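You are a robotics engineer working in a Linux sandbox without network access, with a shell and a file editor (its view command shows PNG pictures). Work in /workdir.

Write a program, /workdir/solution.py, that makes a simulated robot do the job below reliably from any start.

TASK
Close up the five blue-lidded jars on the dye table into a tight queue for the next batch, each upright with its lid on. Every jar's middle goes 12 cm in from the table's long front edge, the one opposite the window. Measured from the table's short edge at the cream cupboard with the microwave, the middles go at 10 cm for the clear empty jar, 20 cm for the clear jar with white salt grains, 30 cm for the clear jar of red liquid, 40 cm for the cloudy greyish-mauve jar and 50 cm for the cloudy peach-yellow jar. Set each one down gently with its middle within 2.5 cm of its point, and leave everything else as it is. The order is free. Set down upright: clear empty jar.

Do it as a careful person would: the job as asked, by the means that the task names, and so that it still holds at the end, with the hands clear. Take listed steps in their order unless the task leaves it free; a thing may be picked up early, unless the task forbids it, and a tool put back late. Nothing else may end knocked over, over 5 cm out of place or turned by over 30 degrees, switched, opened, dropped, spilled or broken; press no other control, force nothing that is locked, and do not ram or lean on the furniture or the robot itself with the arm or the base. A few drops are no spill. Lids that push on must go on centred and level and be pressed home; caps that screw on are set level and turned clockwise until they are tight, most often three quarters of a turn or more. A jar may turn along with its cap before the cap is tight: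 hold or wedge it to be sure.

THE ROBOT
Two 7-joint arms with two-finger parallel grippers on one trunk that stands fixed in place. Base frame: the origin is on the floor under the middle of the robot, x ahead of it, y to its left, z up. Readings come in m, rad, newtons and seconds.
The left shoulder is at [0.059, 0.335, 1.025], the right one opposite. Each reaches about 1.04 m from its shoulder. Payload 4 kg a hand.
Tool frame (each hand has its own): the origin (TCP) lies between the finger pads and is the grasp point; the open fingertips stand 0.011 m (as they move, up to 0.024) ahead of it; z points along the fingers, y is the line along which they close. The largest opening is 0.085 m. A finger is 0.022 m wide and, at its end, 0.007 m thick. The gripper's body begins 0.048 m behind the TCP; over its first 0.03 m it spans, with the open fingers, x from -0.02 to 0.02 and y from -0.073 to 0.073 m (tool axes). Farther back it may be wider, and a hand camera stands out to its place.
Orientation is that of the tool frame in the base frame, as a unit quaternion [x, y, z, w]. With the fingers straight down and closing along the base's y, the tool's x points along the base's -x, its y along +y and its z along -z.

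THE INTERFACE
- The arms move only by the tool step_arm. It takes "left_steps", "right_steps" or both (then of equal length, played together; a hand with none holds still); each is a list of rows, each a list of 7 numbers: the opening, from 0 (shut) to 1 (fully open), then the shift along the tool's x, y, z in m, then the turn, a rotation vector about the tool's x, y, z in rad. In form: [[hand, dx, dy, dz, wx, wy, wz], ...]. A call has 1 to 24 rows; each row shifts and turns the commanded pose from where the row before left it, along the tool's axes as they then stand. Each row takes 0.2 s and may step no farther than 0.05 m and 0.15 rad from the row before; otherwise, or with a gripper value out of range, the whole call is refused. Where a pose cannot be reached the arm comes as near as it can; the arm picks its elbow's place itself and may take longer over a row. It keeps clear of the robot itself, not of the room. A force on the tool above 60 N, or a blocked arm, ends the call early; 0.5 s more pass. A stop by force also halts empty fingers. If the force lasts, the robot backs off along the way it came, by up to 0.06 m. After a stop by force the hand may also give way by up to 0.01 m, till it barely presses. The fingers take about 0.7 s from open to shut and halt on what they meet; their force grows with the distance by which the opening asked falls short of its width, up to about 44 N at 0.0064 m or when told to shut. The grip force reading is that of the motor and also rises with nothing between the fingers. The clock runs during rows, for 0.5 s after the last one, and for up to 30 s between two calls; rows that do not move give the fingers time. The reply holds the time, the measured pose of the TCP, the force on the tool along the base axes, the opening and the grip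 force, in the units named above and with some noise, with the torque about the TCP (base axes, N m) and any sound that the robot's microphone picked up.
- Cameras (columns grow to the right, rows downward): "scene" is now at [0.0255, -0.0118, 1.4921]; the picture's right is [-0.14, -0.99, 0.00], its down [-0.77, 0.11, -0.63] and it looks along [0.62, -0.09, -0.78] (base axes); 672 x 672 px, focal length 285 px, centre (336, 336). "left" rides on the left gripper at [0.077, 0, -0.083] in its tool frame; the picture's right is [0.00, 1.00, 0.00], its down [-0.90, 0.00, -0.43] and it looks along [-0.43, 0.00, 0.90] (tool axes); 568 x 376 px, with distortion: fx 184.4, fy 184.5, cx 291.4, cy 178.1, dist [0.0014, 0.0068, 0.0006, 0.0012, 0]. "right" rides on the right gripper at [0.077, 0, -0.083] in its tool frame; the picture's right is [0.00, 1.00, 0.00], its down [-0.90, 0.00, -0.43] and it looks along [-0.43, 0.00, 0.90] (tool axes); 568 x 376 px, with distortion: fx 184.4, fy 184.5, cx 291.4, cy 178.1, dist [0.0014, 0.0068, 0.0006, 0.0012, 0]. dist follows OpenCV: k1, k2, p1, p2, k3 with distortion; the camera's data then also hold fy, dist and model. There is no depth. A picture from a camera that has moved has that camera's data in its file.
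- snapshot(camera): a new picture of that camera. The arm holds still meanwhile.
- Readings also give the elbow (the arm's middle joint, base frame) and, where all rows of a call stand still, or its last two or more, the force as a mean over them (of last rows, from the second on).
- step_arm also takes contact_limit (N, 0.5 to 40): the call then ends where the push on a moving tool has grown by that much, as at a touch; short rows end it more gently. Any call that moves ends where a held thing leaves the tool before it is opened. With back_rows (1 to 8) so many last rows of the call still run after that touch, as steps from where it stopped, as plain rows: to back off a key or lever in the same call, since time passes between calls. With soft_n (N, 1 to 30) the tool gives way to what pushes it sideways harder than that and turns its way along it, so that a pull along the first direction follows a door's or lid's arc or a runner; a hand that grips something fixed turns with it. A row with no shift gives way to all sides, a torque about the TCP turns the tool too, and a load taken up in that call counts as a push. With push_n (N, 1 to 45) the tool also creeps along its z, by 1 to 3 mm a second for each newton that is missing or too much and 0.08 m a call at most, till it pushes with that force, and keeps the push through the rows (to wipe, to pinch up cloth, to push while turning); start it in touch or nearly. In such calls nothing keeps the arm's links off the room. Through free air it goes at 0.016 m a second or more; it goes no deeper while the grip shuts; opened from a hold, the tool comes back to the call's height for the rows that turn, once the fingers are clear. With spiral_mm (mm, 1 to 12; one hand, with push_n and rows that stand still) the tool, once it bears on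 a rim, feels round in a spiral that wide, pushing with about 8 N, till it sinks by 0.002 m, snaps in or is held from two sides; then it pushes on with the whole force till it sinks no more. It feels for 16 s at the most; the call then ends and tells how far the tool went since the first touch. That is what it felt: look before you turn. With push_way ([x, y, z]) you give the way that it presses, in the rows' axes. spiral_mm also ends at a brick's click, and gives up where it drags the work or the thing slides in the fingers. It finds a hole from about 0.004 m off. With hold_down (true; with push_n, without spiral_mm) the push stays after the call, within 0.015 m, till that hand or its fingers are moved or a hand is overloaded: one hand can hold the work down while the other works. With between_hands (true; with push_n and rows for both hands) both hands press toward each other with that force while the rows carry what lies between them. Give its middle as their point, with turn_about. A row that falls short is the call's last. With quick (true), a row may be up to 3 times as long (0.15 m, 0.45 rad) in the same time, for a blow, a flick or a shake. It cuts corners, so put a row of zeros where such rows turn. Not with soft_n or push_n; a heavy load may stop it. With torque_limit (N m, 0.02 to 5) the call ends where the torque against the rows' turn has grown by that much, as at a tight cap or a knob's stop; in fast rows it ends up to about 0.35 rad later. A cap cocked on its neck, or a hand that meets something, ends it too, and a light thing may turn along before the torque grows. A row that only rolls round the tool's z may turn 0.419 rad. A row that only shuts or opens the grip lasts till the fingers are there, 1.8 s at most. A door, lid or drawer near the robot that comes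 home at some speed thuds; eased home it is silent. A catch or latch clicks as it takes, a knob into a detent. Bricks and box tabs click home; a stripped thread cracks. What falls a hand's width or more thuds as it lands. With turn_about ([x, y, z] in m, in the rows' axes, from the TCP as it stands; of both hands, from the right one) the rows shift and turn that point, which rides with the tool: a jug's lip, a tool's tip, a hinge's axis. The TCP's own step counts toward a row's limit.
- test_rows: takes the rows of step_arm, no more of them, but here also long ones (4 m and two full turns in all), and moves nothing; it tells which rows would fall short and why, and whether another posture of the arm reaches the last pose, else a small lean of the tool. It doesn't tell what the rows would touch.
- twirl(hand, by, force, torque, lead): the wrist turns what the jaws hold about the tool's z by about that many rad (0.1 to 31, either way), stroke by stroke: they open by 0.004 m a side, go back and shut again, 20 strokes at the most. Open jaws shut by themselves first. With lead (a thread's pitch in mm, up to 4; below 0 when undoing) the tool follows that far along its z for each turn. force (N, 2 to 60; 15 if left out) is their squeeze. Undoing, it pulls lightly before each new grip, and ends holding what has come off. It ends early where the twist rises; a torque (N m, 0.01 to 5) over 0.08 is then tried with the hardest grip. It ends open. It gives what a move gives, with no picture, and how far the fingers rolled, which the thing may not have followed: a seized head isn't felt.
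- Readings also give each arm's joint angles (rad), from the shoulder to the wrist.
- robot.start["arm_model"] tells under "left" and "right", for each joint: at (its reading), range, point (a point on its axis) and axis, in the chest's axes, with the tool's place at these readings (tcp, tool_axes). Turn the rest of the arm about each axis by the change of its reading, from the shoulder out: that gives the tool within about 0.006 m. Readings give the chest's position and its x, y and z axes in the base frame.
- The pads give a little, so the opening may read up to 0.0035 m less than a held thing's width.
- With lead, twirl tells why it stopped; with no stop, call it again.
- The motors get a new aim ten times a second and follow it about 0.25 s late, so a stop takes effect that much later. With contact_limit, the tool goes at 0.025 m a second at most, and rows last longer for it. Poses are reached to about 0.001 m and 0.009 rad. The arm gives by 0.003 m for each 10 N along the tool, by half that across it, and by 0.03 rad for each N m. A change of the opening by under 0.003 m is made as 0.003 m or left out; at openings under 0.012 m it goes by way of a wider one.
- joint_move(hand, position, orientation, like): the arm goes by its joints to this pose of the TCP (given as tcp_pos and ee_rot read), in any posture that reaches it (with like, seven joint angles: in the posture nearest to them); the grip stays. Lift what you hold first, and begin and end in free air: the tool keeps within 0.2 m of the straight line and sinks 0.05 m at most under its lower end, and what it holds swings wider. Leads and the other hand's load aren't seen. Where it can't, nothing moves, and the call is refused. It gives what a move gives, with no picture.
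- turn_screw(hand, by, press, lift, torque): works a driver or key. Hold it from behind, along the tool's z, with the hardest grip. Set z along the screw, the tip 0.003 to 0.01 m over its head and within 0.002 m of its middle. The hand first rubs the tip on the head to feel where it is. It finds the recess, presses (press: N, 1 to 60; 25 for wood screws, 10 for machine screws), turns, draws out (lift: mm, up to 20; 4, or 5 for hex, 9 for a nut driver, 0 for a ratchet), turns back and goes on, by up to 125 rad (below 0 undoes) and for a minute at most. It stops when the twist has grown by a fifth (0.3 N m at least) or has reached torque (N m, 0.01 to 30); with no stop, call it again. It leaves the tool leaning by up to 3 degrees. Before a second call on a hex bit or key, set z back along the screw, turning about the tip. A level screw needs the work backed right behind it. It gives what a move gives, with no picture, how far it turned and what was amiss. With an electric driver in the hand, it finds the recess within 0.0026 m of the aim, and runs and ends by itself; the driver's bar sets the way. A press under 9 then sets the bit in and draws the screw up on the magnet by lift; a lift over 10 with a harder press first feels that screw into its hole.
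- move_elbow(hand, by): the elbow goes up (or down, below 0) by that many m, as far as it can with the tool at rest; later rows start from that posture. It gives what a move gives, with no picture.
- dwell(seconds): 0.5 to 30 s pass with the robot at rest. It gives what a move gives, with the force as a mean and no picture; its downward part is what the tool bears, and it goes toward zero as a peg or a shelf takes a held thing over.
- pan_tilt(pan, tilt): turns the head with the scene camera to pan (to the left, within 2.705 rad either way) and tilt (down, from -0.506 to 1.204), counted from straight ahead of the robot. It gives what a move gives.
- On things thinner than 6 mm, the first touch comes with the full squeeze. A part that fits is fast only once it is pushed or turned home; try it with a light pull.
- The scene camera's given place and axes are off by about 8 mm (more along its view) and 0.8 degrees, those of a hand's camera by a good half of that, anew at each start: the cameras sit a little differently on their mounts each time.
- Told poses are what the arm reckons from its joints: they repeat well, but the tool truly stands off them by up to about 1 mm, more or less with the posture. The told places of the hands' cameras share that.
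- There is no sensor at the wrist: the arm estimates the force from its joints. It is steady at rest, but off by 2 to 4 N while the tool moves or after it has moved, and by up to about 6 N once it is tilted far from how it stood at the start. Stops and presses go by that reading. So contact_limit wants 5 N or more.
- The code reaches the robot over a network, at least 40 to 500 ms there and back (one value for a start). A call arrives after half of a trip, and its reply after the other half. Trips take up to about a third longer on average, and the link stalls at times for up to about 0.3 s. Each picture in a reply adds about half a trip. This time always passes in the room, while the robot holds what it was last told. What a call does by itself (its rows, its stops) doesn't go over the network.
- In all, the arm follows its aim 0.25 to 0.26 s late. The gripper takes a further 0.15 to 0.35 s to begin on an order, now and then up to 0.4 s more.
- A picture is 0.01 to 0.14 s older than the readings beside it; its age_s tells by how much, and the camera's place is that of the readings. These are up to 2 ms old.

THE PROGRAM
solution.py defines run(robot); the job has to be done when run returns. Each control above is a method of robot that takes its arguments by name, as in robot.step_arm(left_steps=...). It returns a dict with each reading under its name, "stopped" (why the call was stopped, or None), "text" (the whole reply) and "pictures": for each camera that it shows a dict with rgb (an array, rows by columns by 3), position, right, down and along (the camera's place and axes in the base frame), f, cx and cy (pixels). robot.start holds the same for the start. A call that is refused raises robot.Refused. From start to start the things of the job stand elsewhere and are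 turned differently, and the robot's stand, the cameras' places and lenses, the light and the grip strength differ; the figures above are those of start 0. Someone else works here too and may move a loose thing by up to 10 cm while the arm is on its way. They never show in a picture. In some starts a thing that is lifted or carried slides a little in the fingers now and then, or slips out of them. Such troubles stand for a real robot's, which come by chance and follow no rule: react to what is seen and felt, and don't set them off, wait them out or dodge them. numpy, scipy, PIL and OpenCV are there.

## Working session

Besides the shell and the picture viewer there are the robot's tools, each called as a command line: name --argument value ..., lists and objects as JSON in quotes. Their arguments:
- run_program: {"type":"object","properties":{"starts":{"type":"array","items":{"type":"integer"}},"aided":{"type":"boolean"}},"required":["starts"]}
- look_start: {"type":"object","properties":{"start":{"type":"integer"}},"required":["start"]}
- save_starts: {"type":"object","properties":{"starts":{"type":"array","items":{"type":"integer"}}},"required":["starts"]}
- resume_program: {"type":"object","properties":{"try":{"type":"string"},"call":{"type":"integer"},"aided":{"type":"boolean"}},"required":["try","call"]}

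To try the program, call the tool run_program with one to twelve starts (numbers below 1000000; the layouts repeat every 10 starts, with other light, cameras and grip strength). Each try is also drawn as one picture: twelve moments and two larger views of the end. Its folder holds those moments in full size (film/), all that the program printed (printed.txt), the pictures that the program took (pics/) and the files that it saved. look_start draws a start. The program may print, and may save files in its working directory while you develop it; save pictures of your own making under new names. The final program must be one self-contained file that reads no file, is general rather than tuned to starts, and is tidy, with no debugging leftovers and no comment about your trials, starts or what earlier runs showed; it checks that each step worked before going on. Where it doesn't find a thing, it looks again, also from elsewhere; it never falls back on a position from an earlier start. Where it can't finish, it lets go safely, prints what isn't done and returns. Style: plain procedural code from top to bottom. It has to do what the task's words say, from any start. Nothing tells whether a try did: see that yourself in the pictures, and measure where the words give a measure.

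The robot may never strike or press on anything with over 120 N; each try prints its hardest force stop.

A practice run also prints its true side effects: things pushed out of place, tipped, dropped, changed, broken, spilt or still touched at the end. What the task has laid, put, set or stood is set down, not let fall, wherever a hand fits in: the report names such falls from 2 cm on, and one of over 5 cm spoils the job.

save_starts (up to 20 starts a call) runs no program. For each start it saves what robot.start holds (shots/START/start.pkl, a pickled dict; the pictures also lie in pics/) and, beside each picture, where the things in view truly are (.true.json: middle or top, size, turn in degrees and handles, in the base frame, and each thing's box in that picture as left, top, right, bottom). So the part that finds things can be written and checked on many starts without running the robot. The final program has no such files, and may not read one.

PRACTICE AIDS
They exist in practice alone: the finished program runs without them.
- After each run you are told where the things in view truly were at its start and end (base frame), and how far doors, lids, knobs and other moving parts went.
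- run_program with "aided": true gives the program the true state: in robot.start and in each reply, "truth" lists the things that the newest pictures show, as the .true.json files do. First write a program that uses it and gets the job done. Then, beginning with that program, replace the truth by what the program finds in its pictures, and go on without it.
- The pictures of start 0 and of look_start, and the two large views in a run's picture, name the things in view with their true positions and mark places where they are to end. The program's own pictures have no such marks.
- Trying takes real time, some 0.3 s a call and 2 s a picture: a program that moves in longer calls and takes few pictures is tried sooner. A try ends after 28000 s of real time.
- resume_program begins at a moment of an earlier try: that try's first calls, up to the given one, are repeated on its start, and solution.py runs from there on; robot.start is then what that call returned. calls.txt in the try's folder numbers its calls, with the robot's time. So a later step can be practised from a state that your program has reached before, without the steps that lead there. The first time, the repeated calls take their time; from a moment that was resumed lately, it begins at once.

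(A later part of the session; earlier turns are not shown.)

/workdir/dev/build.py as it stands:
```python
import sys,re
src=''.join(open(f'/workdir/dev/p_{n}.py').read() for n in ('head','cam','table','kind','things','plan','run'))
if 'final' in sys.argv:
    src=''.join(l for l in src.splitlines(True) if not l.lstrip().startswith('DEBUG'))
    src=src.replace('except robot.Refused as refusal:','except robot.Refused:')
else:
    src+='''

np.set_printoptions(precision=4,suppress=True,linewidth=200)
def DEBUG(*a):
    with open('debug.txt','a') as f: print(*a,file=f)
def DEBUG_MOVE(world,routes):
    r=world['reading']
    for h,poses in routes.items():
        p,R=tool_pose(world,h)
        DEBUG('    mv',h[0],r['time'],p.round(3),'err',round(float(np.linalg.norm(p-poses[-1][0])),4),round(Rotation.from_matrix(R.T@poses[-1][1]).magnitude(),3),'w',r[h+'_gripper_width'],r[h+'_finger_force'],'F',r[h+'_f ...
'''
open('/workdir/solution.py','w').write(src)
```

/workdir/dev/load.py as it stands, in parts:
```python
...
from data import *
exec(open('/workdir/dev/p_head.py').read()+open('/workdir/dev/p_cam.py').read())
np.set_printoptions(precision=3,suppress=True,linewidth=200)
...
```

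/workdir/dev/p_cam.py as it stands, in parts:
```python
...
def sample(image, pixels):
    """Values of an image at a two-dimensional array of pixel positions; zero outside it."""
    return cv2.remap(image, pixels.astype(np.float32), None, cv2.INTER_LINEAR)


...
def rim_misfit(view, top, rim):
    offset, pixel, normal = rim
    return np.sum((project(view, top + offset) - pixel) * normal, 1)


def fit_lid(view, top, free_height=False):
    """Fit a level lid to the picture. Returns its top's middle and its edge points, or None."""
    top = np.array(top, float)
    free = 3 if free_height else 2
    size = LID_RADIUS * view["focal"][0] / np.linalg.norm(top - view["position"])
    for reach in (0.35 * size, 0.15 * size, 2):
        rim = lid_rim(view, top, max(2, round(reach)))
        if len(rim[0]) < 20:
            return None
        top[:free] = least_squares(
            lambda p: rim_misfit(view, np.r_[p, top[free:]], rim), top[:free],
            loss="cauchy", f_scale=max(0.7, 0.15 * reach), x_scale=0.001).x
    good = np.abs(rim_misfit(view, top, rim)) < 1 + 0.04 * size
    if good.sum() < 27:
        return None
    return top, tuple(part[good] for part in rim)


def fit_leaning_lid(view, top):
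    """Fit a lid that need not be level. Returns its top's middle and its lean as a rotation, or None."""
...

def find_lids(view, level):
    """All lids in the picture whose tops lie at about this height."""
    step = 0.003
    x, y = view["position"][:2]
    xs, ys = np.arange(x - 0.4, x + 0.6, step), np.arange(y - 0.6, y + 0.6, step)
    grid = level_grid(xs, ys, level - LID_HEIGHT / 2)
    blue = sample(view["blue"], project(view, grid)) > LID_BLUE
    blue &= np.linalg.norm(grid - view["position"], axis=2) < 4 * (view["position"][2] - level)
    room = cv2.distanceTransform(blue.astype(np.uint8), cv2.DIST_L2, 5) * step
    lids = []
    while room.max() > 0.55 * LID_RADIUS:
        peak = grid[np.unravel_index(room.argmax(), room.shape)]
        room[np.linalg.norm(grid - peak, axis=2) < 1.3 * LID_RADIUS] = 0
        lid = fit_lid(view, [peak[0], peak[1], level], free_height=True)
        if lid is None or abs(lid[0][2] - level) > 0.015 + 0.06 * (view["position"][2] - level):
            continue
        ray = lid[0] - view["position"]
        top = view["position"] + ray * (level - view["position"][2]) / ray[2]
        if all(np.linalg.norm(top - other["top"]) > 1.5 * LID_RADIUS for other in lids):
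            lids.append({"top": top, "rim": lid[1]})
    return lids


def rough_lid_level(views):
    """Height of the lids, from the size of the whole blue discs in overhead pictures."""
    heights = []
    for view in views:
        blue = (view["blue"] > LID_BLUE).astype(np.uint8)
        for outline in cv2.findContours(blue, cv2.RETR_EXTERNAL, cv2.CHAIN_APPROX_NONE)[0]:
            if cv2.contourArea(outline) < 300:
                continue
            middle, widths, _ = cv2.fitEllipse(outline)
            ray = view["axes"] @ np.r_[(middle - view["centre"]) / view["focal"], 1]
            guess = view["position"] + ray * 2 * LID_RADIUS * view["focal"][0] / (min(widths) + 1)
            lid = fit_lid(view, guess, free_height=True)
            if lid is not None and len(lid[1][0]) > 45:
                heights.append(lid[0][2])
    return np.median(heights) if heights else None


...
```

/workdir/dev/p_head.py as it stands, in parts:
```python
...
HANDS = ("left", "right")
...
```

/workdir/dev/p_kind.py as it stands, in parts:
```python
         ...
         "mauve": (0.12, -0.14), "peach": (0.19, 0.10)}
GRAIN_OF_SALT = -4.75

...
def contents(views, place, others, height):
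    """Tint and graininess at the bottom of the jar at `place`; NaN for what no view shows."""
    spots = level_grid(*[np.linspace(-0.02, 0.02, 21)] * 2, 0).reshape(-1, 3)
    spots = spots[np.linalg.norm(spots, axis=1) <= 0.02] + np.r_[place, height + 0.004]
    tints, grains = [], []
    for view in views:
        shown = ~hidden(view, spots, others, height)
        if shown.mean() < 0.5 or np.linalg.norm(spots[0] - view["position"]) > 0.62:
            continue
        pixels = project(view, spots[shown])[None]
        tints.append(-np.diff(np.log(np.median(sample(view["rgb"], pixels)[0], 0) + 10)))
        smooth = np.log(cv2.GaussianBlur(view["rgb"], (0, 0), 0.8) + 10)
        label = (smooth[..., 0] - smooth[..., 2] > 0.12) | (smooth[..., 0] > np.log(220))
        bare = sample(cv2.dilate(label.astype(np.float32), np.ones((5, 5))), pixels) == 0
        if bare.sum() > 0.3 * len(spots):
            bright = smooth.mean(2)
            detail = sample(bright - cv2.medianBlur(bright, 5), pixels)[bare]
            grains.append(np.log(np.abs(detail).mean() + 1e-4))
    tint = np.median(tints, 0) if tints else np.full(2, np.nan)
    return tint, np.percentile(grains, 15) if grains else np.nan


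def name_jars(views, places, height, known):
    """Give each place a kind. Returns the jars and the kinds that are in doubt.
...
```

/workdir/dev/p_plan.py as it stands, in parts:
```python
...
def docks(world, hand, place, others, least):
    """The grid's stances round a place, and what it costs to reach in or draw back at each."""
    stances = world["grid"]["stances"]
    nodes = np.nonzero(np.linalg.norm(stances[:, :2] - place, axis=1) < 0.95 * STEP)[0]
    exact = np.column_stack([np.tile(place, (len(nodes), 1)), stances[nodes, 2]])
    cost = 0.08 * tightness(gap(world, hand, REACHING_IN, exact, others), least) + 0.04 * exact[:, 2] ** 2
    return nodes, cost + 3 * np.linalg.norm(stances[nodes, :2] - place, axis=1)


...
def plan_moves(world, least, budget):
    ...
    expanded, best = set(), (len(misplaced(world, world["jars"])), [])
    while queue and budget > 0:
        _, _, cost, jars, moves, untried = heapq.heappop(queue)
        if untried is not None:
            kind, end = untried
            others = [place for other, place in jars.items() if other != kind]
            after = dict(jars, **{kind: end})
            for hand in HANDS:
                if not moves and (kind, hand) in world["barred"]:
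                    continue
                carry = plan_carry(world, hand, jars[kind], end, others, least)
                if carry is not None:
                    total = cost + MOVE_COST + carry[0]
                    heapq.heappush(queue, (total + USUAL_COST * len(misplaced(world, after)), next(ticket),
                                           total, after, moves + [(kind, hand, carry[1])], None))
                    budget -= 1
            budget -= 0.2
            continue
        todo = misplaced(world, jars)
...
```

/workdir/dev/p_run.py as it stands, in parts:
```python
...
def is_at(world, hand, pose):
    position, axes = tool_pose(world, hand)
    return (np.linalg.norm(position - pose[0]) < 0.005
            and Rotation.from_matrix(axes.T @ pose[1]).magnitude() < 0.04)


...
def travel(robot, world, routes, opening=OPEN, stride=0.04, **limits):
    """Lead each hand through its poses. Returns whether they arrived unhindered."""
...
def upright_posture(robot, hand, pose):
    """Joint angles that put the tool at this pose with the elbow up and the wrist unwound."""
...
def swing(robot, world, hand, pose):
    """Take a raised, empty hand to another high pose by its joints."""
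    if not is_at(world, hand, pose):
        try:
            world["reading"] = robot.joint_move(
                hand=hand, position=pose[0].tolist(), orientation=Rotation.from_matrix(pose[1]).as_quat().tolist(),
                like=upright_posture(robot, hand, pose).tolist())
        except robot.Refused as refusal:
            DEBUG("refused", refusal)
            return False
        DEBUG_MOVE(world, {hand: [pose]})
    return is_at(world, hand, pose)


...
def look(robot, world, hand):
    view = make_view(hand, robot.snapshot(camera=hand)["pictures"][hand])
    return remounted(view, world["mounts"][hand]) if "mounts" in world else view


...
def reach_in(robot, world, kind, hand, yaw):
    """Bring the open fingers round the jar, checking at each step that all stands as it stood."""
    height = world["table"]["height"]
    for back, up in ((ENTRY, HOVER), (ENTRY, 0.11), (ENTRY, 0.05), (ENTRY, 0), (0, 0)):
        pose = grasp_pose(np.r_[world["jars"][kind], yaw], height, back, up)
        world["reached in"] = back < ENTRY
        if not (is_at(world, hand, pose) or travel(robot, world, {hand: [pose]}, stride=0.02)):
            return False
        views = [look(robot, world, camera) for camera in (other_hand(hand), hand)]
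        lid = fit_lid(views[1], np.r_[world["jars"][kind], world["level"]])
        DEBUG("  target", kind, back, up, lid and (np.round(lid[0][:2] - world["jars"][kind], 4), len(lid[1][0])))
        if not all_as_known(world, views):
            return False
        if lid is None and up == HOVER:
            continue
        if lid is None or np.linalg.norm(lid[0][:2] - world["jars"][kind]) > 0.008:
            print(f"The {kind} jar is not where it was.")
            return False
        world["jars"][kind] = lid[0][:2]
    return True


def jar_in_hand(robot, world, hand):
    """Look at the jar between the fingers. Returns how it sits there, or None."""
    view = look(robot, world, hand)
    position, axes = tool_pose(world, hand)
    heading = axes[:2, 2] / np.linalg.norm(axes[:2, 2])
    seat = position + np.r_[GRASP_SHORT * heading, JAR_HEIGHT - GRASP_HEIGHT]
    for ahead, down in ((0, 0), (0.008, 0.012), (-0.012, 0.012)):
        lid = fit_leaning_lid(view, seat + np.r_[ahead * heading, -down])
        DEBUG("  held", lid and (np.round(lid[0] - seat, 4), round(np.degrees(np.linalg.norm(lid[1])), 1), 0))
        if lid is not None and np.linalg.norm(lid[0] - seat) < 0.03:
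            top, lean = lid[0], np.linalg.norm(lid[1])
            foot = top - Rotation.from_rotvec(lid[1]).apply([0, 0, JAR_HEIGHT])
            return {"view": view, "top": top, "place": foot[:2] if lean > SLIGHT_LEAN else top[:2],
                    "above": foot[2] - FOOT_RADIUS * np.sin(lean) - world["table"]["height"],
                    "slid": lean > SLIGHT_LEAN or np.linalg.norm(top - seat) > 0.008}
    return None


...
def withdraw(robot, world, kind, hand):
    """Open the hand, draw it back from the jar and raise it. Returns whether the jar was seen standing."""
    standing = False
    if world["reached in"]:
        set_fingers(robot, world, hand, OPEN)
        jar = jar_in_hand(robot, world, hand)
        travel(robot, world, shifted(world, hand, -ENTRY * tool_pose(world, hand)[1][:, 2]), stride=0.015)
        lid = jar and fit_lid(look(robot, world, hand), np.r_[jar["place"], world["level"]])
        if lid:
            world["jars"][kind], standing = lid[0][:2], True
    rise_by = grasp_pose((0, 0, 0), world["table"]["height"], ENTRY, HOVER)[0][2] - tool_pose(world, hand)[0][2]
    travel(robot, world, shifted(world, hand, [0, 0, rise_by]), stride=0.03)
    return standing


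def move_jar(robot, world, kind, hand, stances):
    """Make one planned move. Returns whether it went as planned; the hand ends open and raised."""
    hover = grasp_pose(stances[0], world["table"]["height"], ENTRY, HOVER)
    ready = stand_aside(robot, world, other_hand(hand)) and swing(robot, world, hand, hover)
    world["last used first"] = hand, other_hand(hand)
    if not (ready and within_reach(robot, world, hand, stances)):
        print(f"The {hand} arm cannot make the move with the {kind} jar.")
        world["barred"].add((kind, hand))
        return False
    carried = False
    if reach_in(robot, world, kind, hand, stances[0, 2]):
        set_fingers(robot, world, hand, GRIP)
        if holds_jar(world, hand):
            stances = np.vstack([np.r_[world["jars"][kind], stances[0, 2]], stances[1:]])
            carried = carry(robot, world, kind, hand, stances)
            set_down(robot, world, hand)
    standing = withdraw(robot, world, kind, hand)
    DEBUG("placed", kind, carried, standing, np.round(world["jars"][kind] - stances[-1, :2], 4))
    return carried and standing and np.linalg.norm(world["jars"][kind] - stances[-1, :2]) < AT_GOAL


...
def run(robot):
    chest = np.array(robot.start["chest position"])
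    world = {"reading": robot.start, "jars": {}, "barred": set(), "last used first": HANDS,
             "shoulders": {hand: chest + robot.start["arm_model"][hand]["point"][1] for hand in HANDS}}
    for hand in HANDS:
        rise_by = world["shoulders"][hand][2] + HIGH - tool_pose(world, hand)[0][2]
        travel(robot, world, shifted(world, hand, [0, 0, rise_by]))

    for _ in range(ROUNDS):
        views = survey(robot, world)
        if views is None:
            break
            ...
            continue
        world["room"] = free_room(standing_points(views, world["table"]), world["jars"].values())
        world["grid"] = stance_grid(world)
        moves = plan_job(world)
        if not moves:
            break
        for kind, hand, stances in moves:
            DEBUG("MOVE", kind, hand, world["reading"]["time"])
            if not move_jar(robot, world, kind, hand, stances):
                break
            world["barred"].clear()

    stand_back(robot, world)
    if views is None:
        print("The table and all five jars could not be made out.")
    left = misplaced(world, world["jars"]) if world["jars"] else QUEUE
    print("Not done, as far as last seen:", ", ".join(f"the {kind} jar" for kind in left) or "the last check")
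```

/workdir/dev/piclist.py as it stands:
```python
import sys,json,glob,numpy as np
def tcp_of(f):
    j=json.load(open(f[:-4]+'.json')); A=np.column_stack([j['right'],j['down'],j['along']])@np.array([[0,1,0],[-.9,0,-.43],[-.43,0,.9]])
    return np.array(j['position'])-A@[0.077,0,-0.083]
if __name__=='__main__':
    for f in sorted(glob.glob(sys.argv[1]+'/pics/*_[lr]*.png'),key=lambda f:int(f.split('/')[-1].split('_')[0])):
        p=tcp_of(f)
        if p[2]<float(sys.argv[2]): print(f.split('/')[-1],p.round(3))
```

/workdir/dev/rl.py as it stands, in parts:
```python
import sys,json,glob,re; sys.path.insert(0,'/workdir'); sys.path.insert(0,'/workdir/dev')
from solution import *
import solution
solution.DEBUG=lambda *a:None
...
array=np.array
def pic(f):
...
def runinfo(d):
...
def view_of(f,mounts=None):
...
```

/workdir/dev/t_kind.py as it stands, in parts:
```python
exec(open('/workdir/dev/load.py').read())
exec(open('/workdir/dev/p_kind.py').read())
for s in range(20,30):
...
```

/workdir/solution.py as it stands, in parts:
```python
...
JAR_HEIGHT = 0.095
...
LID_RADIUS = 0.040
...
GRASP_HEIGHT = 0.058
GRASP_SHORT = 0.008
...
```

```bash
cd /workdir && python3 - <<'E'
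import re
p='dev/p_cam.py'; s=open(p).read()
s=s.replace('''def fit_lid(view, top, free_height=False):
    """Fit a level lid to the picture. Returns its top's middle and its edge points, or None."""
    top = np.array(top, float)
    free = 3 if free_height else 2
    size''','''def fit_lid(view, top):
    """Fit a level lid to the picture. Returns its top's middle and its edge points, or None."""
    size''')
s=s.replace('''        top[:free] = least_squares(
            lambda p: rim_misfit(view, np.r_[p, top[free:]], rim), top[:free],
            loss="cauchy", f_scale=max(0.7, 0.15 * reach), x_scale=0.001).x
''','''        top = least_squares(lambda p: rim_misfit(view, p, rim), top,
                            loss="cauchy", f_scale=max(0.7, 0.15 * reach), x_scale=0.001).x
''')
s=s.replace('''def find_lids(view, level):''','''def standing_lid(view, place, level):
    """The lid of a jar that stands near this place, or None.

    Its "scale" is its true distance over the distance that its size suggests.
    """
    lid = fit_lid(view, np.r_[place, level])
    drop = view["position"][2] - level
    if lid is None or abs(lid[0][2] - level) > min(0.015 + 0.06 * drop, 0.15 * drop):
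        return None
    ray = lid[0] - view["position"]
    scale = -drop / ray[2]
    return {"top": view["position"] + scale * ray, "rim": lid[1], "scale": scale}


def find_lids(view, level):''')
s=s.replace('''        lid = fit_lid(view, [peak[0], peak[1], level], free_height=True)
        if lid is None or abs(lid[0][2] - level) > 0.015 + 0.06 * (view["position"][2] - level):
            continue
        ray = lid[0] - view["position"]
        top = view["position"] + ray * (level - view["position"][2]) / ray[2]
        if all(np.linalg.norm(top - other["top"]) > 1.5 * LID_RADIUS for other in lids):
            lids.append({"top": top, "rim": lid[1]})
''','''        lid = standing_lid(view, peak[:2], level)
        if lid and all(np.linalg.norm(lid["top"] - other["top"]) > 1.5 * LID_RADIUS for other in lids):
            lids.append(lid)
''')
s=s.replace("lid = fit_lid(view, guess, free_height=True)","lid = fit_lid(view, guess)")
open(p,'w').write(s)
E
cp solution.py /tmp/solution_before.py; python3 dev/build.py
cat > dev/t_scale.py <<'E'
exec(open('/workdir/dev/rl.py').read())
from multiprocessing import Pool
def job(d):
    mounts,table,J,fs=runinfo(d); level=table['height']+JAR_HEIGHT
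    out=[d]; scale=None; n=0
    for f in fs:
        p=tcp_of(f); h=p[2]-table['height']-GRASP_HEIGHT
        if h>0.016: scale=None; continue
        v=view_of(f,mounts)
        A=v['axes']@np.array([[0,1,0],[-.9,0,-.43],[-.43,0,.9]]); hd=A[:2,2]/np.linalg.norm(A[:2,2])
        seat=p+np.r_[GRASP_SHORT*hd,JAR_HEIGHT-GRASP_HEIGHT]
        if scale is None:
            lid=standing_lid(v,seat[:2],level); n+=1
            if n>7: break
            if lid is None: out.append('NONE'); scale=1
            else: scale=lid['scale']; out.append(f"\n  {v['camera'][0]} sc {scale:.3f} n{len(lid['rim'][0])} off {np.round((lid['top']-seat)[:2]*1000,1)} dz:")
        l=fit_leaning_lid(v,seat)
        if l is None: out.append('none'); continue
        top=v['position']+scale*(l[0]-v['position'])
        out.append(f"{(l[0]-seat)[2]*1000:.1f}>{(top-seat)[2]*1000:.1f}")
    return ' '.join(out)
with Pool(5) as P:
    for o in P.map(job,sorted(glob.glob('runs/012*'))): print(o)
E
nproc; OMP_NUM_THREADS=1 python3 dev/t_scale.py
```

```text
2
runs/012_start1024 
  l sc 1.004 n53 off [-1.6  0.5] dz: -0.4>-0.7 -1.4>-1.6 
  l sc 1.168 n51 off [8.2 2.9] dz: -1.5>-13.3 
  l sc 1.169 n49 off [8.4 2.9] dz: -1.5>-13.3 
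  l sc 1.166 n49 off [8.3 2.9] dz: -1.5>-13.2 -1.5>-13.1 0.5>-10.8 
  l sc 1.011 n52 off [0.1 0.9] dz: -0.4>-1.1 -0.7>-1.4 
  l sc 1.173 n52 off [9.7 0.8] dz: -0.5>-12.5 
  l sc 1.159 n49 off [8.9 0.9] dz: -1.0>-12.1
runs/012_start135 
  l sc 0.971 n51 off [ 0.7 -0.9] dz: -2.4>-0.2 -3.1>-0.9 
  l sc 1.123 n55 off [10.   1.6] dz: -2.6>-11.8 
  l sc 1.121 n47 off [9.9 1.7] dz: -2.9>-12.1 
  l sc 1.119 n47 off [9.9 1.6] dz: -3.1>-12.1 
  l sc 1.121 n47 off [9.9 1.7] dz: -3.1>-12.2 -3.2>-12.3 -3.8>-13.0 
  l sc 0.971 n60 off [-0.  -1.5] dz: -2.5>-0.4 -2.9>-0.8 
  l sc 1.136 n60 off [ 9.4 -6.3] dz: -3.2>-13.5
runs/012_start246 
  l sc 0.988 n52 off [ 0.3 -1.5] dz: -1.8>-1.0 -1.8>-1.0 
  l sc 1.159 n50 off [9.6 3.4] dz: -1.7>-12.5 
  l sc 1.164 n50 off [9.9 3.5] dz: -1.9>-13.0 
  l sc 1.161 n48 off [9.8 3.4] dz: -1.8>-12.8 -1.8>-12.8 -2.0>-13.0 
  l sc 1.000 n58 off [-0.1 -1.9] dz: 0.3>0.4 0.2>0.2 NONE 0.2>0.2 NONE 0.2>0.2
runs/012_start357 
  l sc 1.002 n56 off [ 2.  -0.9] dz: -0.1>-0.3 -0.6>-0.8 
  l sc 1.156 n51 off [10.6  6. ] dz: -0.6>-12.2 
  l sc 1.169 n51 off [11.4  6.5] dz: -0.8>-13.5 
  l sc 1.170 n51 off [11.5  6.5] dz: -0.8>-13.6 -0.8>-13.5 0.9>-11.6 
  r sc 0.987 n58 off [-0.7 -0.2] dz: -0.6>0.5 -0.4>0.6 
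  r sc 1.158 n58 off [ 8.8 -4.1] dz: -0.2>-12.3 
  r sc 1.136 n54 off [ 7.7 -3.6] dz: -0.3>-10.9
runs/012_start468 
  l sc 0.988 n54 off [-1.4 -0.8] dz: -2.6>-1.8 -2.6>-1.8 
  l sc 1.162 n54 off [7.7 0.8] dz: -2.4>-13.0 
  l sc 1.176 n51 off [9.4 1.4] dz: -1.6>-13.1 
  l sc 1.171 n53 off [9.4 1.4] dz: -1.8>-13.0 
  l sc 1.168 n53 off [9.1 1.4] dz: -1.8>-12.8 -1.7>-12.7 -1.5>-12.4 
  l sc 0.992 n53 off [-1.6 -1.7] dz: -1.3>-0.7 -1.3>-0.8 NONE 1.5>1.5
runs/012_start579 
  l sc 1.004 n54 off [0.5 1.1] dz: 0.2>-0.0 -0.5>-0.8 NONE -0.6>-0.6 
  l sc 1.172 n50 off [10.4  0.8] dz: -0.5>-12.9 
  l sc 1.163 n51 off [10.   0.8] dz: -0.6>-12.3 
  l sc 1.163 n53 off [10.2  0.8] dz: -0.3>-12.0 -0.4>-12.0 0.8>-10.6 
  l sc 1.005 n60 off [0.3 1.2] dz: -0.7>-1.1 -0.9>-1.3 
  l sc 1.170 n58 off [ 7.6 -5. ] dz: -1.0>-13.3
runs/012_start680 
  l sc 0.995 n54 off [ 0.6 -0.6] dz: -1.2>-0.8 -1.2>-0.9 
  l sc 1.154 n59 off [9.4 2.5] dz: -1.2>-12.6 
  l sc 1.147 n52 off [9.  2.5] dz: -1.4>-12.3 
  l sc 1.147 n53 off [9.  2.5] dz: -1.1>-12.0 
  l sc 1.150 n53 off [9.1 2.5] dz: -1.3>-12.4 -1.2>-12.3 0.4>-10.5 
  l sc 0.996 n54 off [ 1.2 -1. ] dz: -0.7>-0.4 -1.2>-1.0 NONE -0.5>-0.5
runs/012_start791 
  l sc 0.979 n58 off [0.8 0.3] dz: -2.4>-0.9 -2.7>-1.2 
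  l sc 1.132 n53 off [7.6 4.6] dz: -2.6>-12.1 
  l sc 1.139 n53 off [8.  4.7] dz: -2.8>-12.8 
  l sc 1.138 n50 off [7.8 4.7] dz: -2.9>-12.8 
  l sc 1.136 n51 off [7.7 4.7] dz: -2.9>-12.7 -2.9>-12.7 -3.5>-13.4 
  l sc 0.985 n60 off [0.8 0.4] dz: -1.9>-0.9 -2.0>-1.0 
  l sc 1.139 n60 off [ 8.1 -2. ] dz: -2.3>-12.2
runs/012_start802 
  l sc 0.992 n60 off [1.4 0.4] dz: -1.2>-0.6 -1.6>-1.0 
  l sc 1.156 n60 off [ 9.1 -4.4] dz: -1.8>-13.0 
  l sc 1.152 n55 off [ 8.7 -4.2] dz: -1.9>-12.8 
  l sc 1.154 n53 off [ 8.9 -4.3] dz: -1.9>-13.0 
  l sc 1.153 n52 off [ 8.8 -4.3] dz: -1.9>-13.0 -1.8>-12.8 -0.9>-11.8 
  l sc 0.992 n56 off [1.3 1.3] dz: -1.5>-0.9 -1.7>-1.1 
  l sc 1.157 n60 off [ 7.9 -4.1] dz: -1.6>-12.9
runs/012_start913 
  l sc 0.995 n56 off [-0.8  0.5] dz: -1.5>-1.2 -2.3>-2.0 
  l sc 1.156 n56 off [7.2 2.7] dz: -2.1>-12.5 
  l sc 1.159 n55 off [7.5 2.8] dz: -2.2>-12.8 
  l sc 1.157 n55 off [7.4 2.8] dz: -2.2>-12.7 -2.2>-12.7 -1.3>-11.7 
  l sc 0.999 n60 off [-0.8  0.5] dz: -0.2>-0.1 -0.9>-0.8 NONE -0.8>-0.8 NONE -0.9>-0.9
```

```bash
cd /workdir && python3 - <<'E'
s=open('dev/t_scale.py').read()
s=s.replace("if h>0.016: scale=None; continue","cam=f[:-4].split('_')[-1]\n        if h>0.016:\n            if cam==cur: scale=None\n            continue\n        cur=cam").replace("n=0","n=0; cur=None").replace("Pool(5)","Pool(2)")
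open('dev/t_scale.py','w').write(s)
E
OMP_NUM_THREADS=1 python3 dev/t_scale.py
```

```text
runs/012_start1024 
  l sc 1.004 n53 off [-1.6  0.5] dz: -0.4>-0.7 -1.4>-1.6 -1.5>-1.8 -1.5>-1.7 -1.5>-1.8 -1.5>-1.7 0.5>0.3 
  l sc 1.011 n52 off [0.1 0.9] dz: -0.4>-1.1 -0.7>-1.4 -0.5>-1.3 -1.0>-1.8 -0.9>-1.7 -1.0>-1.8 -0.9>-1.7 0.7>-0.0 
  l sc 1.003 n53 off [-0.   2.1] dz: -0.6>-0.8 -0.8>-1.0 -0.6>-0.8 -0.7>-0.9 -0.6>-0.8 -0.4>-0.6 -0.6>-0.8 -0.8>-0.9 -0.9>-1.0 
  l sc 1.000 n55 off [0.2 0.1] dz: 0.1>0.1 0.1>0.1 -0.0>-0.0 0.2>0.2 0.4>0.5 0.3>0.3 0.3>0.3 0.2>0.2 -0.1>-0.1 0.7>0.8 
  r sc 0.993 n55 off [-0.6 -0.7] dz: -0.2>0.3 0.0>0.5 0.2>0.7 0.3>0.8 0.5>1.0 0.0>0.5 1.1>1.6 
  r sc 0.995 n50 off [ 0.4 -1.1] dz: 0.2>0.6 -0.0>0.3 -0.2>0.1 0.0>0.4 -0.2>0.2 -0.0>0.3 1.1>1.4
runs/012_start135 
  l sc 0.971 n51 off [ 0.7 -0.9] dz: -2.4>-0.2 -3.1>-0.9 -2.6>-0.4 -2.9>-0.7 -3.1>-0.8 -3.1>-0.9 -3.2>-1.0 -3.8>-1.5 
  l sc 0.971 n60 off [-0.  -1.5] dz: -2.5>-0.4 -2.9>-0.8 -3.2>-1.0 -3.2>-1.0 -3.2>-1.0 -3.1>-0.9 -3.6>-1.4 
  r sc 0.962 n52 off [ 0.2 -0.6] dz: -2.0>0.6 -2.7>-0.1 -2.2>0.4 -2.2>0.4 -2.3>0.3 -2.0>0.6 -2.2>0.4 -2.4>0.2 -3.6>-0.9 
  r sc 0.966 n55 off [-1.1  0.6] dz: -1.9>0.4 -2.4>-0.1 -2.4>-0.1 -2.3>0.0 -2.4>-0.1 -2.0>0.3 -2.7>-0.4 -3.3>-1.0 
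  r sc 0.962 n56 off [-0.1 -0.9] dz: -2.5>0.1 -2.8>-0.1 -2.7>-0.1 -2.7>-0.1 -2.8>-0.2 -2.8>-0.2 -3.0>-0.4 -3.5>-0.9 
  r sc 0.964 n49 off [-1.6 -0. ] dz: -2.7>-0.2 -2.8>-0.4 -2.7>-0.3 -2.8>-0.3 -2.3>0.1 -2.8>-0.4 -2.7>-0.3 -3.9>-1.4
runs/012_start246 
  l sc 0.988 n52 off [ 0.3 -1.5] dz: -1.8>-1.0 -1.8>-1.0 -1.7>-0.9 -1.9>-1.1 -1.8>-1.0 -1.8>-1.0 -2.0>-1.2 
  l sc 1.000 n58 off [-0.1 -1.9] dz: 0.3>0.4 0.2>0.2 0.2>0.2 0.2>0.3 0.2>0.2 -0.1>-0.1 0.5>0.6 -0.1>-0.1 -0.3>-0.2 0.8>0.8 
  r sc 0.989 n54 off [0.4 0.8] dz: -0.4>0.4 -0.5>0.3 -0.6>0.2 -0.8>0.0 -0.8>-0.0 -0.9>-0.1 -0.9>-0.1 
  r sc 0.983 n53 off [-0.2  0.7] dz: -1.2>0.0 -1.2>-0.0 -1.2>-0.0 -1.2>0.0 -1.0>0.2 -1.3>-0.1 -1.2>0.0 -1.2>-0.0 
  r sc 0.985 n60 off [-0.6 -0. ] dz: -0.8>0.3 -0.7>0.3 -0.9>0.1 -1.1>0.0 -1.0>0.0 -0.9>0.1 -0.9>0.2 -0.8>0.3 -1.0>0.1
runs/012_start357 
  l sc 1.002 n56 off [ 2.  -0.9] dz: -0.1>-0.3 -0.6>-0.8 -0.6>-0.7 -0.8>-1.0 -0.8>-1.0 -0.8>-1.0 0.9>0.7 
  r sc 0.987 n58 off [-0.7 -0.2] dz: -0.6>0.5 -0.4>0.6 -0.2>0.9 -0.3>0.7 -0.2>0.8 -0.3>0.8 -0.4>0.7 
  r sc 0.989 n53 off [-0.8 -0.4] dz: -1.2>-0.3 -1.3>-0.4 -1.4>-0.5 -1.3>-0.4 -1.1>-0.2 -1.3>-0.4 -0.4>0.4 -0.6>0.3 -1.1>-0.3 -1.8>-0.9 
  r sc 0.990 n60 off [ 0.1 -1.3] dz: 0.4>1.1 0.2>1.0 0.0>0.8 -0.0>0.7 -0.1>0.7 -0.4>0.4 -0.3>0.5 
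  r sc 0.984 n60 off [-1.1  0.2] dz: -0.5>0.7 -0.8>0.4 -0.8>0.4 -0.6>0.6 -0.7>0.5 -0.6>0.6 -0.6>0.6 -0.8>0.4 0.4>1.6 
  r sc 0.990 n52 off [-0.6 -0.2] dz: -0.3>0.5 -0.8>-0.1 -0.6>0.2 -0.6>0.2 -0.7>0.1 -0.7>0.1 -0.7>0.0 1.0>1.8
runs/012_start468 
  l sc 0.988 n54 off [-1.4 -0.8] dz: -2.6>-1.8 -2.6>-1.8 -2.4>-1.6 -1.6>-0.8 -1.8>-1.0 -1.8>-1.0 -1.7>-0.9 -1.5>-0.7 
  l sc 0.992 n53 off [-1.6 -1.7] dz: -1.3>-0.7 -1.3>-0.8 1.5>1.9 1.4>1.9 1.4>1.9 1.4>1.9 3.3>3.8 3.4>3.8 3.4>3.9 4.0>4.5 none 
  r sc 0.983 n54 off [-0.5 -0.1] dz: -1.0>0.3 -0.8>0.5 -0.7>0.6 -1.2>0.1 -1.0>0.2 -1.0>0.3 -0.0>1.2 
  r sc 0.982 n53 off [-0.3  0.2] dz: -1.2>0.1 -1.1>0.2 -1.0>0.3 -0.6>0.7 -1.3>0.0 -1.2>0.2 -0.5>0.8 
  r sc 0.985 n60 off [0.6 1. ] dz: -0.7>0.4 -1.2>-0.1 -7.2>-6.0 -7.2>-6.0 -7.3>-6.1 -7.3>-6.1 -7.3>-6.1 -7.4>-6.2 -0.6>0.5 -0.4>0.6 -0.5>0.6 -0.4>0.6 -0.2>0.8
runs/012_start579 
  l sc 1.004 n54 off [0.5 1.1] dz: 0.2>-0.0 -0.5>-0.8 -0.6>-0.9 -0.5>-0.8 -0.6>-0.8 -0.3>-0.6 -0.4>-0.6 0.8>0.6 
  l sc 1.005 n60 off [0.3 1.2] dz: -0.7>-1.1 -0.9>-1.3 -1.0>-1.4 -1.1>-1.5 -0.9>-1.3 -1.3>-1.7 -1.0>-1.3 -1.2>-1.6 -0.2>-0.6 
  r sc 0.999 n59 off [-0.1 -0.5] dz: 2.0>2.1 1.5>1.5 1.1>1.1 1.2>1.2 1.2>1.3 1.3>1.4 1.0>1.0 2.3>2.4 
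  r sc 0.989 n52 off [-0.6 -1.9] dz: 0.5>1.3 0.9>1.7 0.8>1.6 0.8>1.7 1.0>1.8 0.9>1.7 1.0>1.8 
  r sc 0.998 n51 off [-1.1 -0.8] dz: 1.8>1.9 1.2>1.4 1.2>1.4 1.2>1.4 1.5>1.7 2.0>2.2 1.3>1.5 1.7>1.9
runs/012_start680 
  l sc 0.995 n54 off [ 0.6 -0.6] dz: -1.2>-0.8 -1.2>-0.9 -1.2>-0.8 -1.4>-1.0 -1.1>-0.8 -1.3>-0.9 -1.2>-0.8 0.4>0.7 
  l sc 0.996 n54 off [ 1.2 -1. ] dz: -0.7>-0.4 -1.2>-1.0 -0.5>-0.2 -0.9>-0.6 -0.9>-0.6 -1.0>-0.7 -0.9>-0.6 -1.4>-1.1 
  l sc 0.994 n55 off [1.8 0.1] dz: -1.6>-1.2 -1.7>-1.3 -2.0>-1.6 -0.4>0.0 -0.3>0.1 -0.1>0.3 -0.2>0.2 -0.4>0.0 0.2>0.6 
  l sc 0.989 n60 off [ 1.8 -1.7] dz: -0.7>0.1 -0.7>0.1 -0.6>0.2 -0.5>0.3 -0.5>0.3 -0.4>0.4 -0.4>0.3 -0.5>0.3 -0.8>-0.1 0.2>1.0 
  r sc 0.997 n58 off [ 0.2 -0.4] dz: 0.1>0.3 0.1>0.3 0.3>0.5 0.2>0.4 0.3>0.6 0.2>0.4 0.7>0.9 
  r sc 1.000 n51 off [-0.5 -0.9] dz: -0.1>-0.1 -0.6>-0.6 -0.6>-0.6 -0.5>-0.5 -0.5>-0.5 -0.6>-0.6 0.6>0.6
runs/012_start791 
  l sc 0.979 n58 off [0.8 0.3] dz: -2.4>-0.9 -2.7>-1.2 -2.6>-1.1 -2.8>-1.3 -2.9>-1.4 -2.9>-1.4 -2.9>-1.4 -3.5>-2.0 
  l sc 0.985 n60 off [0.8 0.4] dz: -1.9>-0.9 -2.0>-1.0 -2.3>-1.2 -2.3>-1.3 -2.4>-1.4 -2.4>-1.3 -2.4>-1.4 -2.6>-1.6 
  l sc 0.982 n57 off [1.1 1.4] dz: -1.5>-0.3 -2.1>-0.8 -1.8>-0.6 -1.9>-0.6 -2.0>-0.8 -2.3>-1.1 -2.3>-1.0 -2.3>-1.0 -2.4>-1.1 -2.6>-1.3 
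  l sc 0.975 n60 off [0.8 1. ] dz: -1.4>0.3 -1.6>0.1 -1.4>0.3 -1.3>0.4 -1.4>0.3 -1.7>0.0 -1.8>-0.0 -1.7>-0.0 -1.8>-0.1 -1.8>-0.1 
  r sc 0.955 n60 off [0.6 0.8] dz: -2.4>0.6 -2.7>0.4 -2.7>0.3 -2.9>0.1 -2.6>0.4 -2.8>0.2 -2.8>0.3 -2.8>0.2 -3.6>-0.5 
  r sc 0.955 n60 off [-0.1  0.6] dz: -3.3>-0.2 -3.4>-0.3 -3.2>-0.1 -3.4>-0.3 -3.5>-0.4 -3.4>-0.3 -3.3>-0.2 -3.3>-0.2 -3.5>-0.4
runs/012_start802 
  l sc 0.992 n60 off [1.4 0.4] dz: -1.2>-0.6 -1.6>-1.0 -1.8>-1.2 -1.9>-1.3 -1.9>-1.3 -1.9>-1.3 -1.8>-1.2 -0.9>-0.3 
  l sc 0.992 n56 off [1.3 1.3] dz: -1.5>-0.9 -1.7>-1.1 -1.6>-1.0 -1.8>-1.2 -1.8>-1.3 -1.8>-1.2 -1.9>-1.4 -1.9>-1.4 -1.9>-1.4 -1.7>-1.2 
  l sc 0.990 n53 off [ 2.  -0.2] dz: -0.9>-0.2 -1.2>-0.5 -1.1>-0.4 -1.2>-0.4 -1.6>-0.9 -1.5>-0.7 -1.4>-0.7 -1.6>-0.9 
  r sc 0.979 n51 off [-0.6 -0.9] dz: -1.0>0.5 -1.4>0.1 -1.4>0.2 -1.2>0.3 -1.4>0.1 -1.1>0.4 -1.3>0.2 -1.6>-0.1 
  r sc 0.977 n60 off [-0.5 -0.5] dz: -1.6>0.1 -1.5>0.2 -1.9>-0.2 -1.9>-0.2 -2.0>-0.3 -1.7>0.0 -1.9>-0.2 -1.8>-0.1 -1.9>-0.2
runs/012_start913 
  l sc 0.995 n56 off [-0.8  0.5] dz: -1.5>-1.2 -2.3>-2.0 -2.1>-1.8 -2.2>-1.9 -2.2>-1.9 -2.2>-1.9 -1.3>-1.0 
  l sc 0.999 n60 off [-0.8  0.5] dz: -0.2>-0.1 -0.9>-0.8 -0.8>-0.7 -0.9>-0.8 -1.1>-1.0 -1.0>-0.9 -1.0>-0.9 0.8>0.9 
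  l sc 0.998 n60 off [-0.6 -0. ] dz: -0.2>-0.1 -0.4>-0.3 -0.5>-0.4 -0.6>-0.5 -0.6>-0.5 -0.6>-0.5 -0.6>-0.5 0.1>0.2 
  r sc 0.949 n51 off [-0.9  0.3] dz: -2.4>1.0 -3.4>0.0 
  r sc 0.950 n50 off [-1.2  0.3] dz: -2.9>0.5 -3.3>0.1 
  r sc 0.947 n51 off [-1.9  0.5] dz: -3.1>0.4 -3.0>0.5 
  r sc 0.948 n50 off [-1.1 -0.4] dz: -3.7>-0.2 -3.8>-0.3
```

```bash
cd /workdir && python3 - <<'E'
def sub(p,pairs):
    s=open(p).read()
    for a,b in pairs:
        assert s.count(a)==1,(p,a,s.count(a))
        s=s.replace(a,b)
    open(p,'w').write(s)
sub('dev/p_kind.py',[
('GRAIN_OF_SALT = -4.75','GRAIN_OF_SALT = -4.95'),
('(smooth[..., 0] - smooth[..., 2] > 0.12)','(smooth[..., 0] > smooth[..., 2])'),
('bare.sum() > 0.3 * len(spots)','bare.sum() > 0.15 * len(spots)'),
('''            detail = sample(bright - cv2.medianBlur(bright, 5), pixels)[bare]
            grains.append(np.log(np.abs(detail).mean() + 1e-4))
''','''            detail = cv2.blur(np.abs(bright - cv2.medianBlur(bright, 5)), (3, 3))
            grains.append(np.log(np.percentile(sample(detail, pixels)[bare], 25) + 1e-4))
'''),
('np.percentile(grains, 15) if grains','np.median(grains) if grains')])
sub('dev/p_plan.py',[
('''    return nodes, cost + 3 *''','''    for stance in world["failed at"][hand]:
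        cost += 0.2 * np.all(np.abs(exact - stance) < [0.015, 0.015, 0.3], 1)
    return nodes, cost + 3 *'''),
('''                if not moves and (kind, hand) in world["barred"]:
                    continue
''','')])
sub('dev/p_run.py',[
('''    """Take a raised, empty hand to another high pose by its joints."""
    if not is_at(world, hand, pose):
        try:
            world["reading"] = robot.joint_move(
                hand=hand, position=pose[0].tolist(), orientation=Rotation.from_matrix(pose[1]).as_quat().tolist(),
                like=upright_posture(robot, hand, pose).tolist())
        except robot.Refused as refusal:
            DEBUG("refused", refusal)
            return False
        DEBUG_MOVE(world, {hand: [pose]})
    return is_at(world, hand, pose)
''','''    """Take a raised, empty hand to another high pose by its joints, or else along a line."""
    if is_at(world, hand, pose):
        return True
    target = {"position": pose[0].tolist(), "orientation": Rotation.from_matrix(pose[1]).as_quat().tolist(),
              "like": upright_posture(robot, hand, pose).tolist()}
    for _ in range(2):
        try:
            world["reading"] = robot.joint_move(hand=hand, **target)
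            DEBUG_MOVE(world, {hand: [pose]})
            break
        except robot.Refused as refusal:
            DEBUG("refused", refusal)
            travel(robot, world, {hand: [pose]})
    return is_at(world, hand, pose)
'''),
('''        lid = fit_lid(views[1], np.r_[world["jars"][kind], world["level"]])
        DEBUG("  target", kind, back, up, lid and (np.round(lid[0][:2] - world["jars"][kind], 4), len(lid[1][0])))
''','''        lid = standing_lid(views[1], world["jars"][kind], world["level"])
        DEBUG("  target", kind, back, up, lid and (np.round(lid["top"][:2] - world["jars"][kind], 4), round(lid["scale"], 3), len(lid["rim"][0])))
'''),
('''np.linalg.norm(lid[0][:2] - world["jars"][kind]) > 0.008''','''np.linalg.norm(lid["top"][:2] - world["jars"][kind]) > 0.008'''),
('''        world["jars"][kind] = lid[0][:2]
    return True''','''        world["jars"][kind], world["near scale"] = lid["top"][:2], lid["scale"]
    return True'''),
('''        DEBUG("  held", lid and (np.round(lid[0] - seat, 4), round(np.degrees(np.linalg.norm(lid[1])), 1), 0))
''','''        DEBUG("  held", lid and (np.round(view["position"] + world["near scale"] * (lid[0] - view["position"]) - seat, 4), round(np.degrees(np.linalg.norm(lid[1])), 1), 0))
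'''),
('''            top, lean = lid[0], np.linalg.norm(lid[1])
''','''            top = view["position"] + world["near scale"] * (lid[0] - view["position"])
            lean = np.linalg.norm(lid[1])
'''),
('''        lid = jar and fit_lid(look(robot, world, hand), np.r_[jar["place"], world["level"]])
        if lid:
            world["jars"][kind], standing = lid[0][:2], True
''','''        lid = jar and standing_lid(look(robot, world, hand), jar["place"], world["level"])
        if lid:
            world["jars"][kind], standing = lid["top"][:2], True
'''),
('''        world["barred"].add((kind, hand))
''',''),
('''"jars": {}, "barred": set(), "last used first": HANDS,
''','''"jars": {}, "last used first": HANDS, "failed at": {hand: [] for hand in HANDS},
'''),
('''            if not move_jar(robot, world, kind, hand, stances):
                break
            world["barred"].clear()
''','''            if not move_jar(robot, world, kind, hand, stances):
                world["failed at"][hand] += [stances[0], stances[-1]]
                break
'''),
])
E
python3 dev/build.py; grep -n "barred" dev/t_*.py | cut -c1-160
cat > dev/t_names.py <<'E'
exec(open('/workdir/dev/rl.py').read())
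from multiprocessing import Pool
def job(d):
    try: mounts,table,J,fs=runinfo(d)
    except Exception as e: return d+' skip'
    if not J: return d+' skip'
    views=[view_of(f,mounts) for f in fs[:18]]
    J0=J[0]; places=np.array(list(J0.values()))
    jars,doubt=name_jars(views,places,table['height'],{})
    g={k:contents(views,J0[k],[p for kk,p in J0.items() if kk!=k],table['height'])[1] for k in('salt','empty')}
    return f"{d} same={all(np.allclose(jars[k],J0[k]) for k in J0)} {doubt} salt {g['salt']:.2f} empty {g['empty']:.2f}"
with Pool(2) as P:
    for o in P.map(job,sorted(glob.glob('runs/00[9]*')+glob.glob('runs/01*'))): print(o)
E
OMP_NUM_THREADS=1 python3 dev/t_names.py
```

```text
dev/t_plan.py:15:    w={'table':table,'jars':jars,'barred':set(),'shoulders':{'left':np.array([0.059,0.335,1.025]),'right':np.array([0.059,-0.335,1.025])}}
dev/t_rand.py:11:    w={'table':table,'barred':set(),'shoulders':{'left':np.array([0.059,0.335,1.025]),'right':np.array([0.059,-0.335,1.025])}}
runs/009_start1 same=True [] salt -4.24 empty -5.99
runs/009_start2 same=True [] salt -4.07 empty -5.48
runs/009_start3 same=True [] salt -4.15 empty -6.03
runs/009_start4 same=True [] salt -4.01 empty -5.19
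runs/009_start5 same=True [] salt -4.31 empty -6.13
runs/010_start6 same=True [] salt -4.12 empty -5.92
runs/010_start7 same=True [] salt -4.51 empty -5.71
runs/010_start8 same=True [] salt -4.45 empty -6.10
runs/010_start9 same=True [] salt -4.17 empty -5.77
runs/011_start10 same=True [] salt -4.28 empty -5.94
runs/011_start11 same=True [] salt -4.02 empty -5.23
runs/011_start12 same=True [] salt -3.95 empty -5.43
runs/011_start13 same=True [] salt -4.43 empty -6.51
runs/011_start14 same=True [] salt -4.11 empty -5.87
runs/011_start7 same=True [] salt -4.37 empty -5.64
runs/012_start1024 same=True [] salt -3.92 empty -5.33
runs/012_start135 same=True [] salt -4.35 empty -5.85
runs/012_start246 same=True [] salt -4.19 empty -5.75
runs/012_start357 same=True [] salt -4.23 empty -5.44
runs/012_start468 same=True [] salt -4.74 empty -6.11
runs/012_start579 same=True [] salt -4.25 empty -5.13
runs/012_start680 same=True [] salt -4.01 empty -6.54
runs/012_start791 same=True [] salt -4.26 empty -5.76
runs/012_start802 same=True [] salt -4.05 empty nan
runs/012_start913 same=True [] salt -4.21 empty -6.16
```

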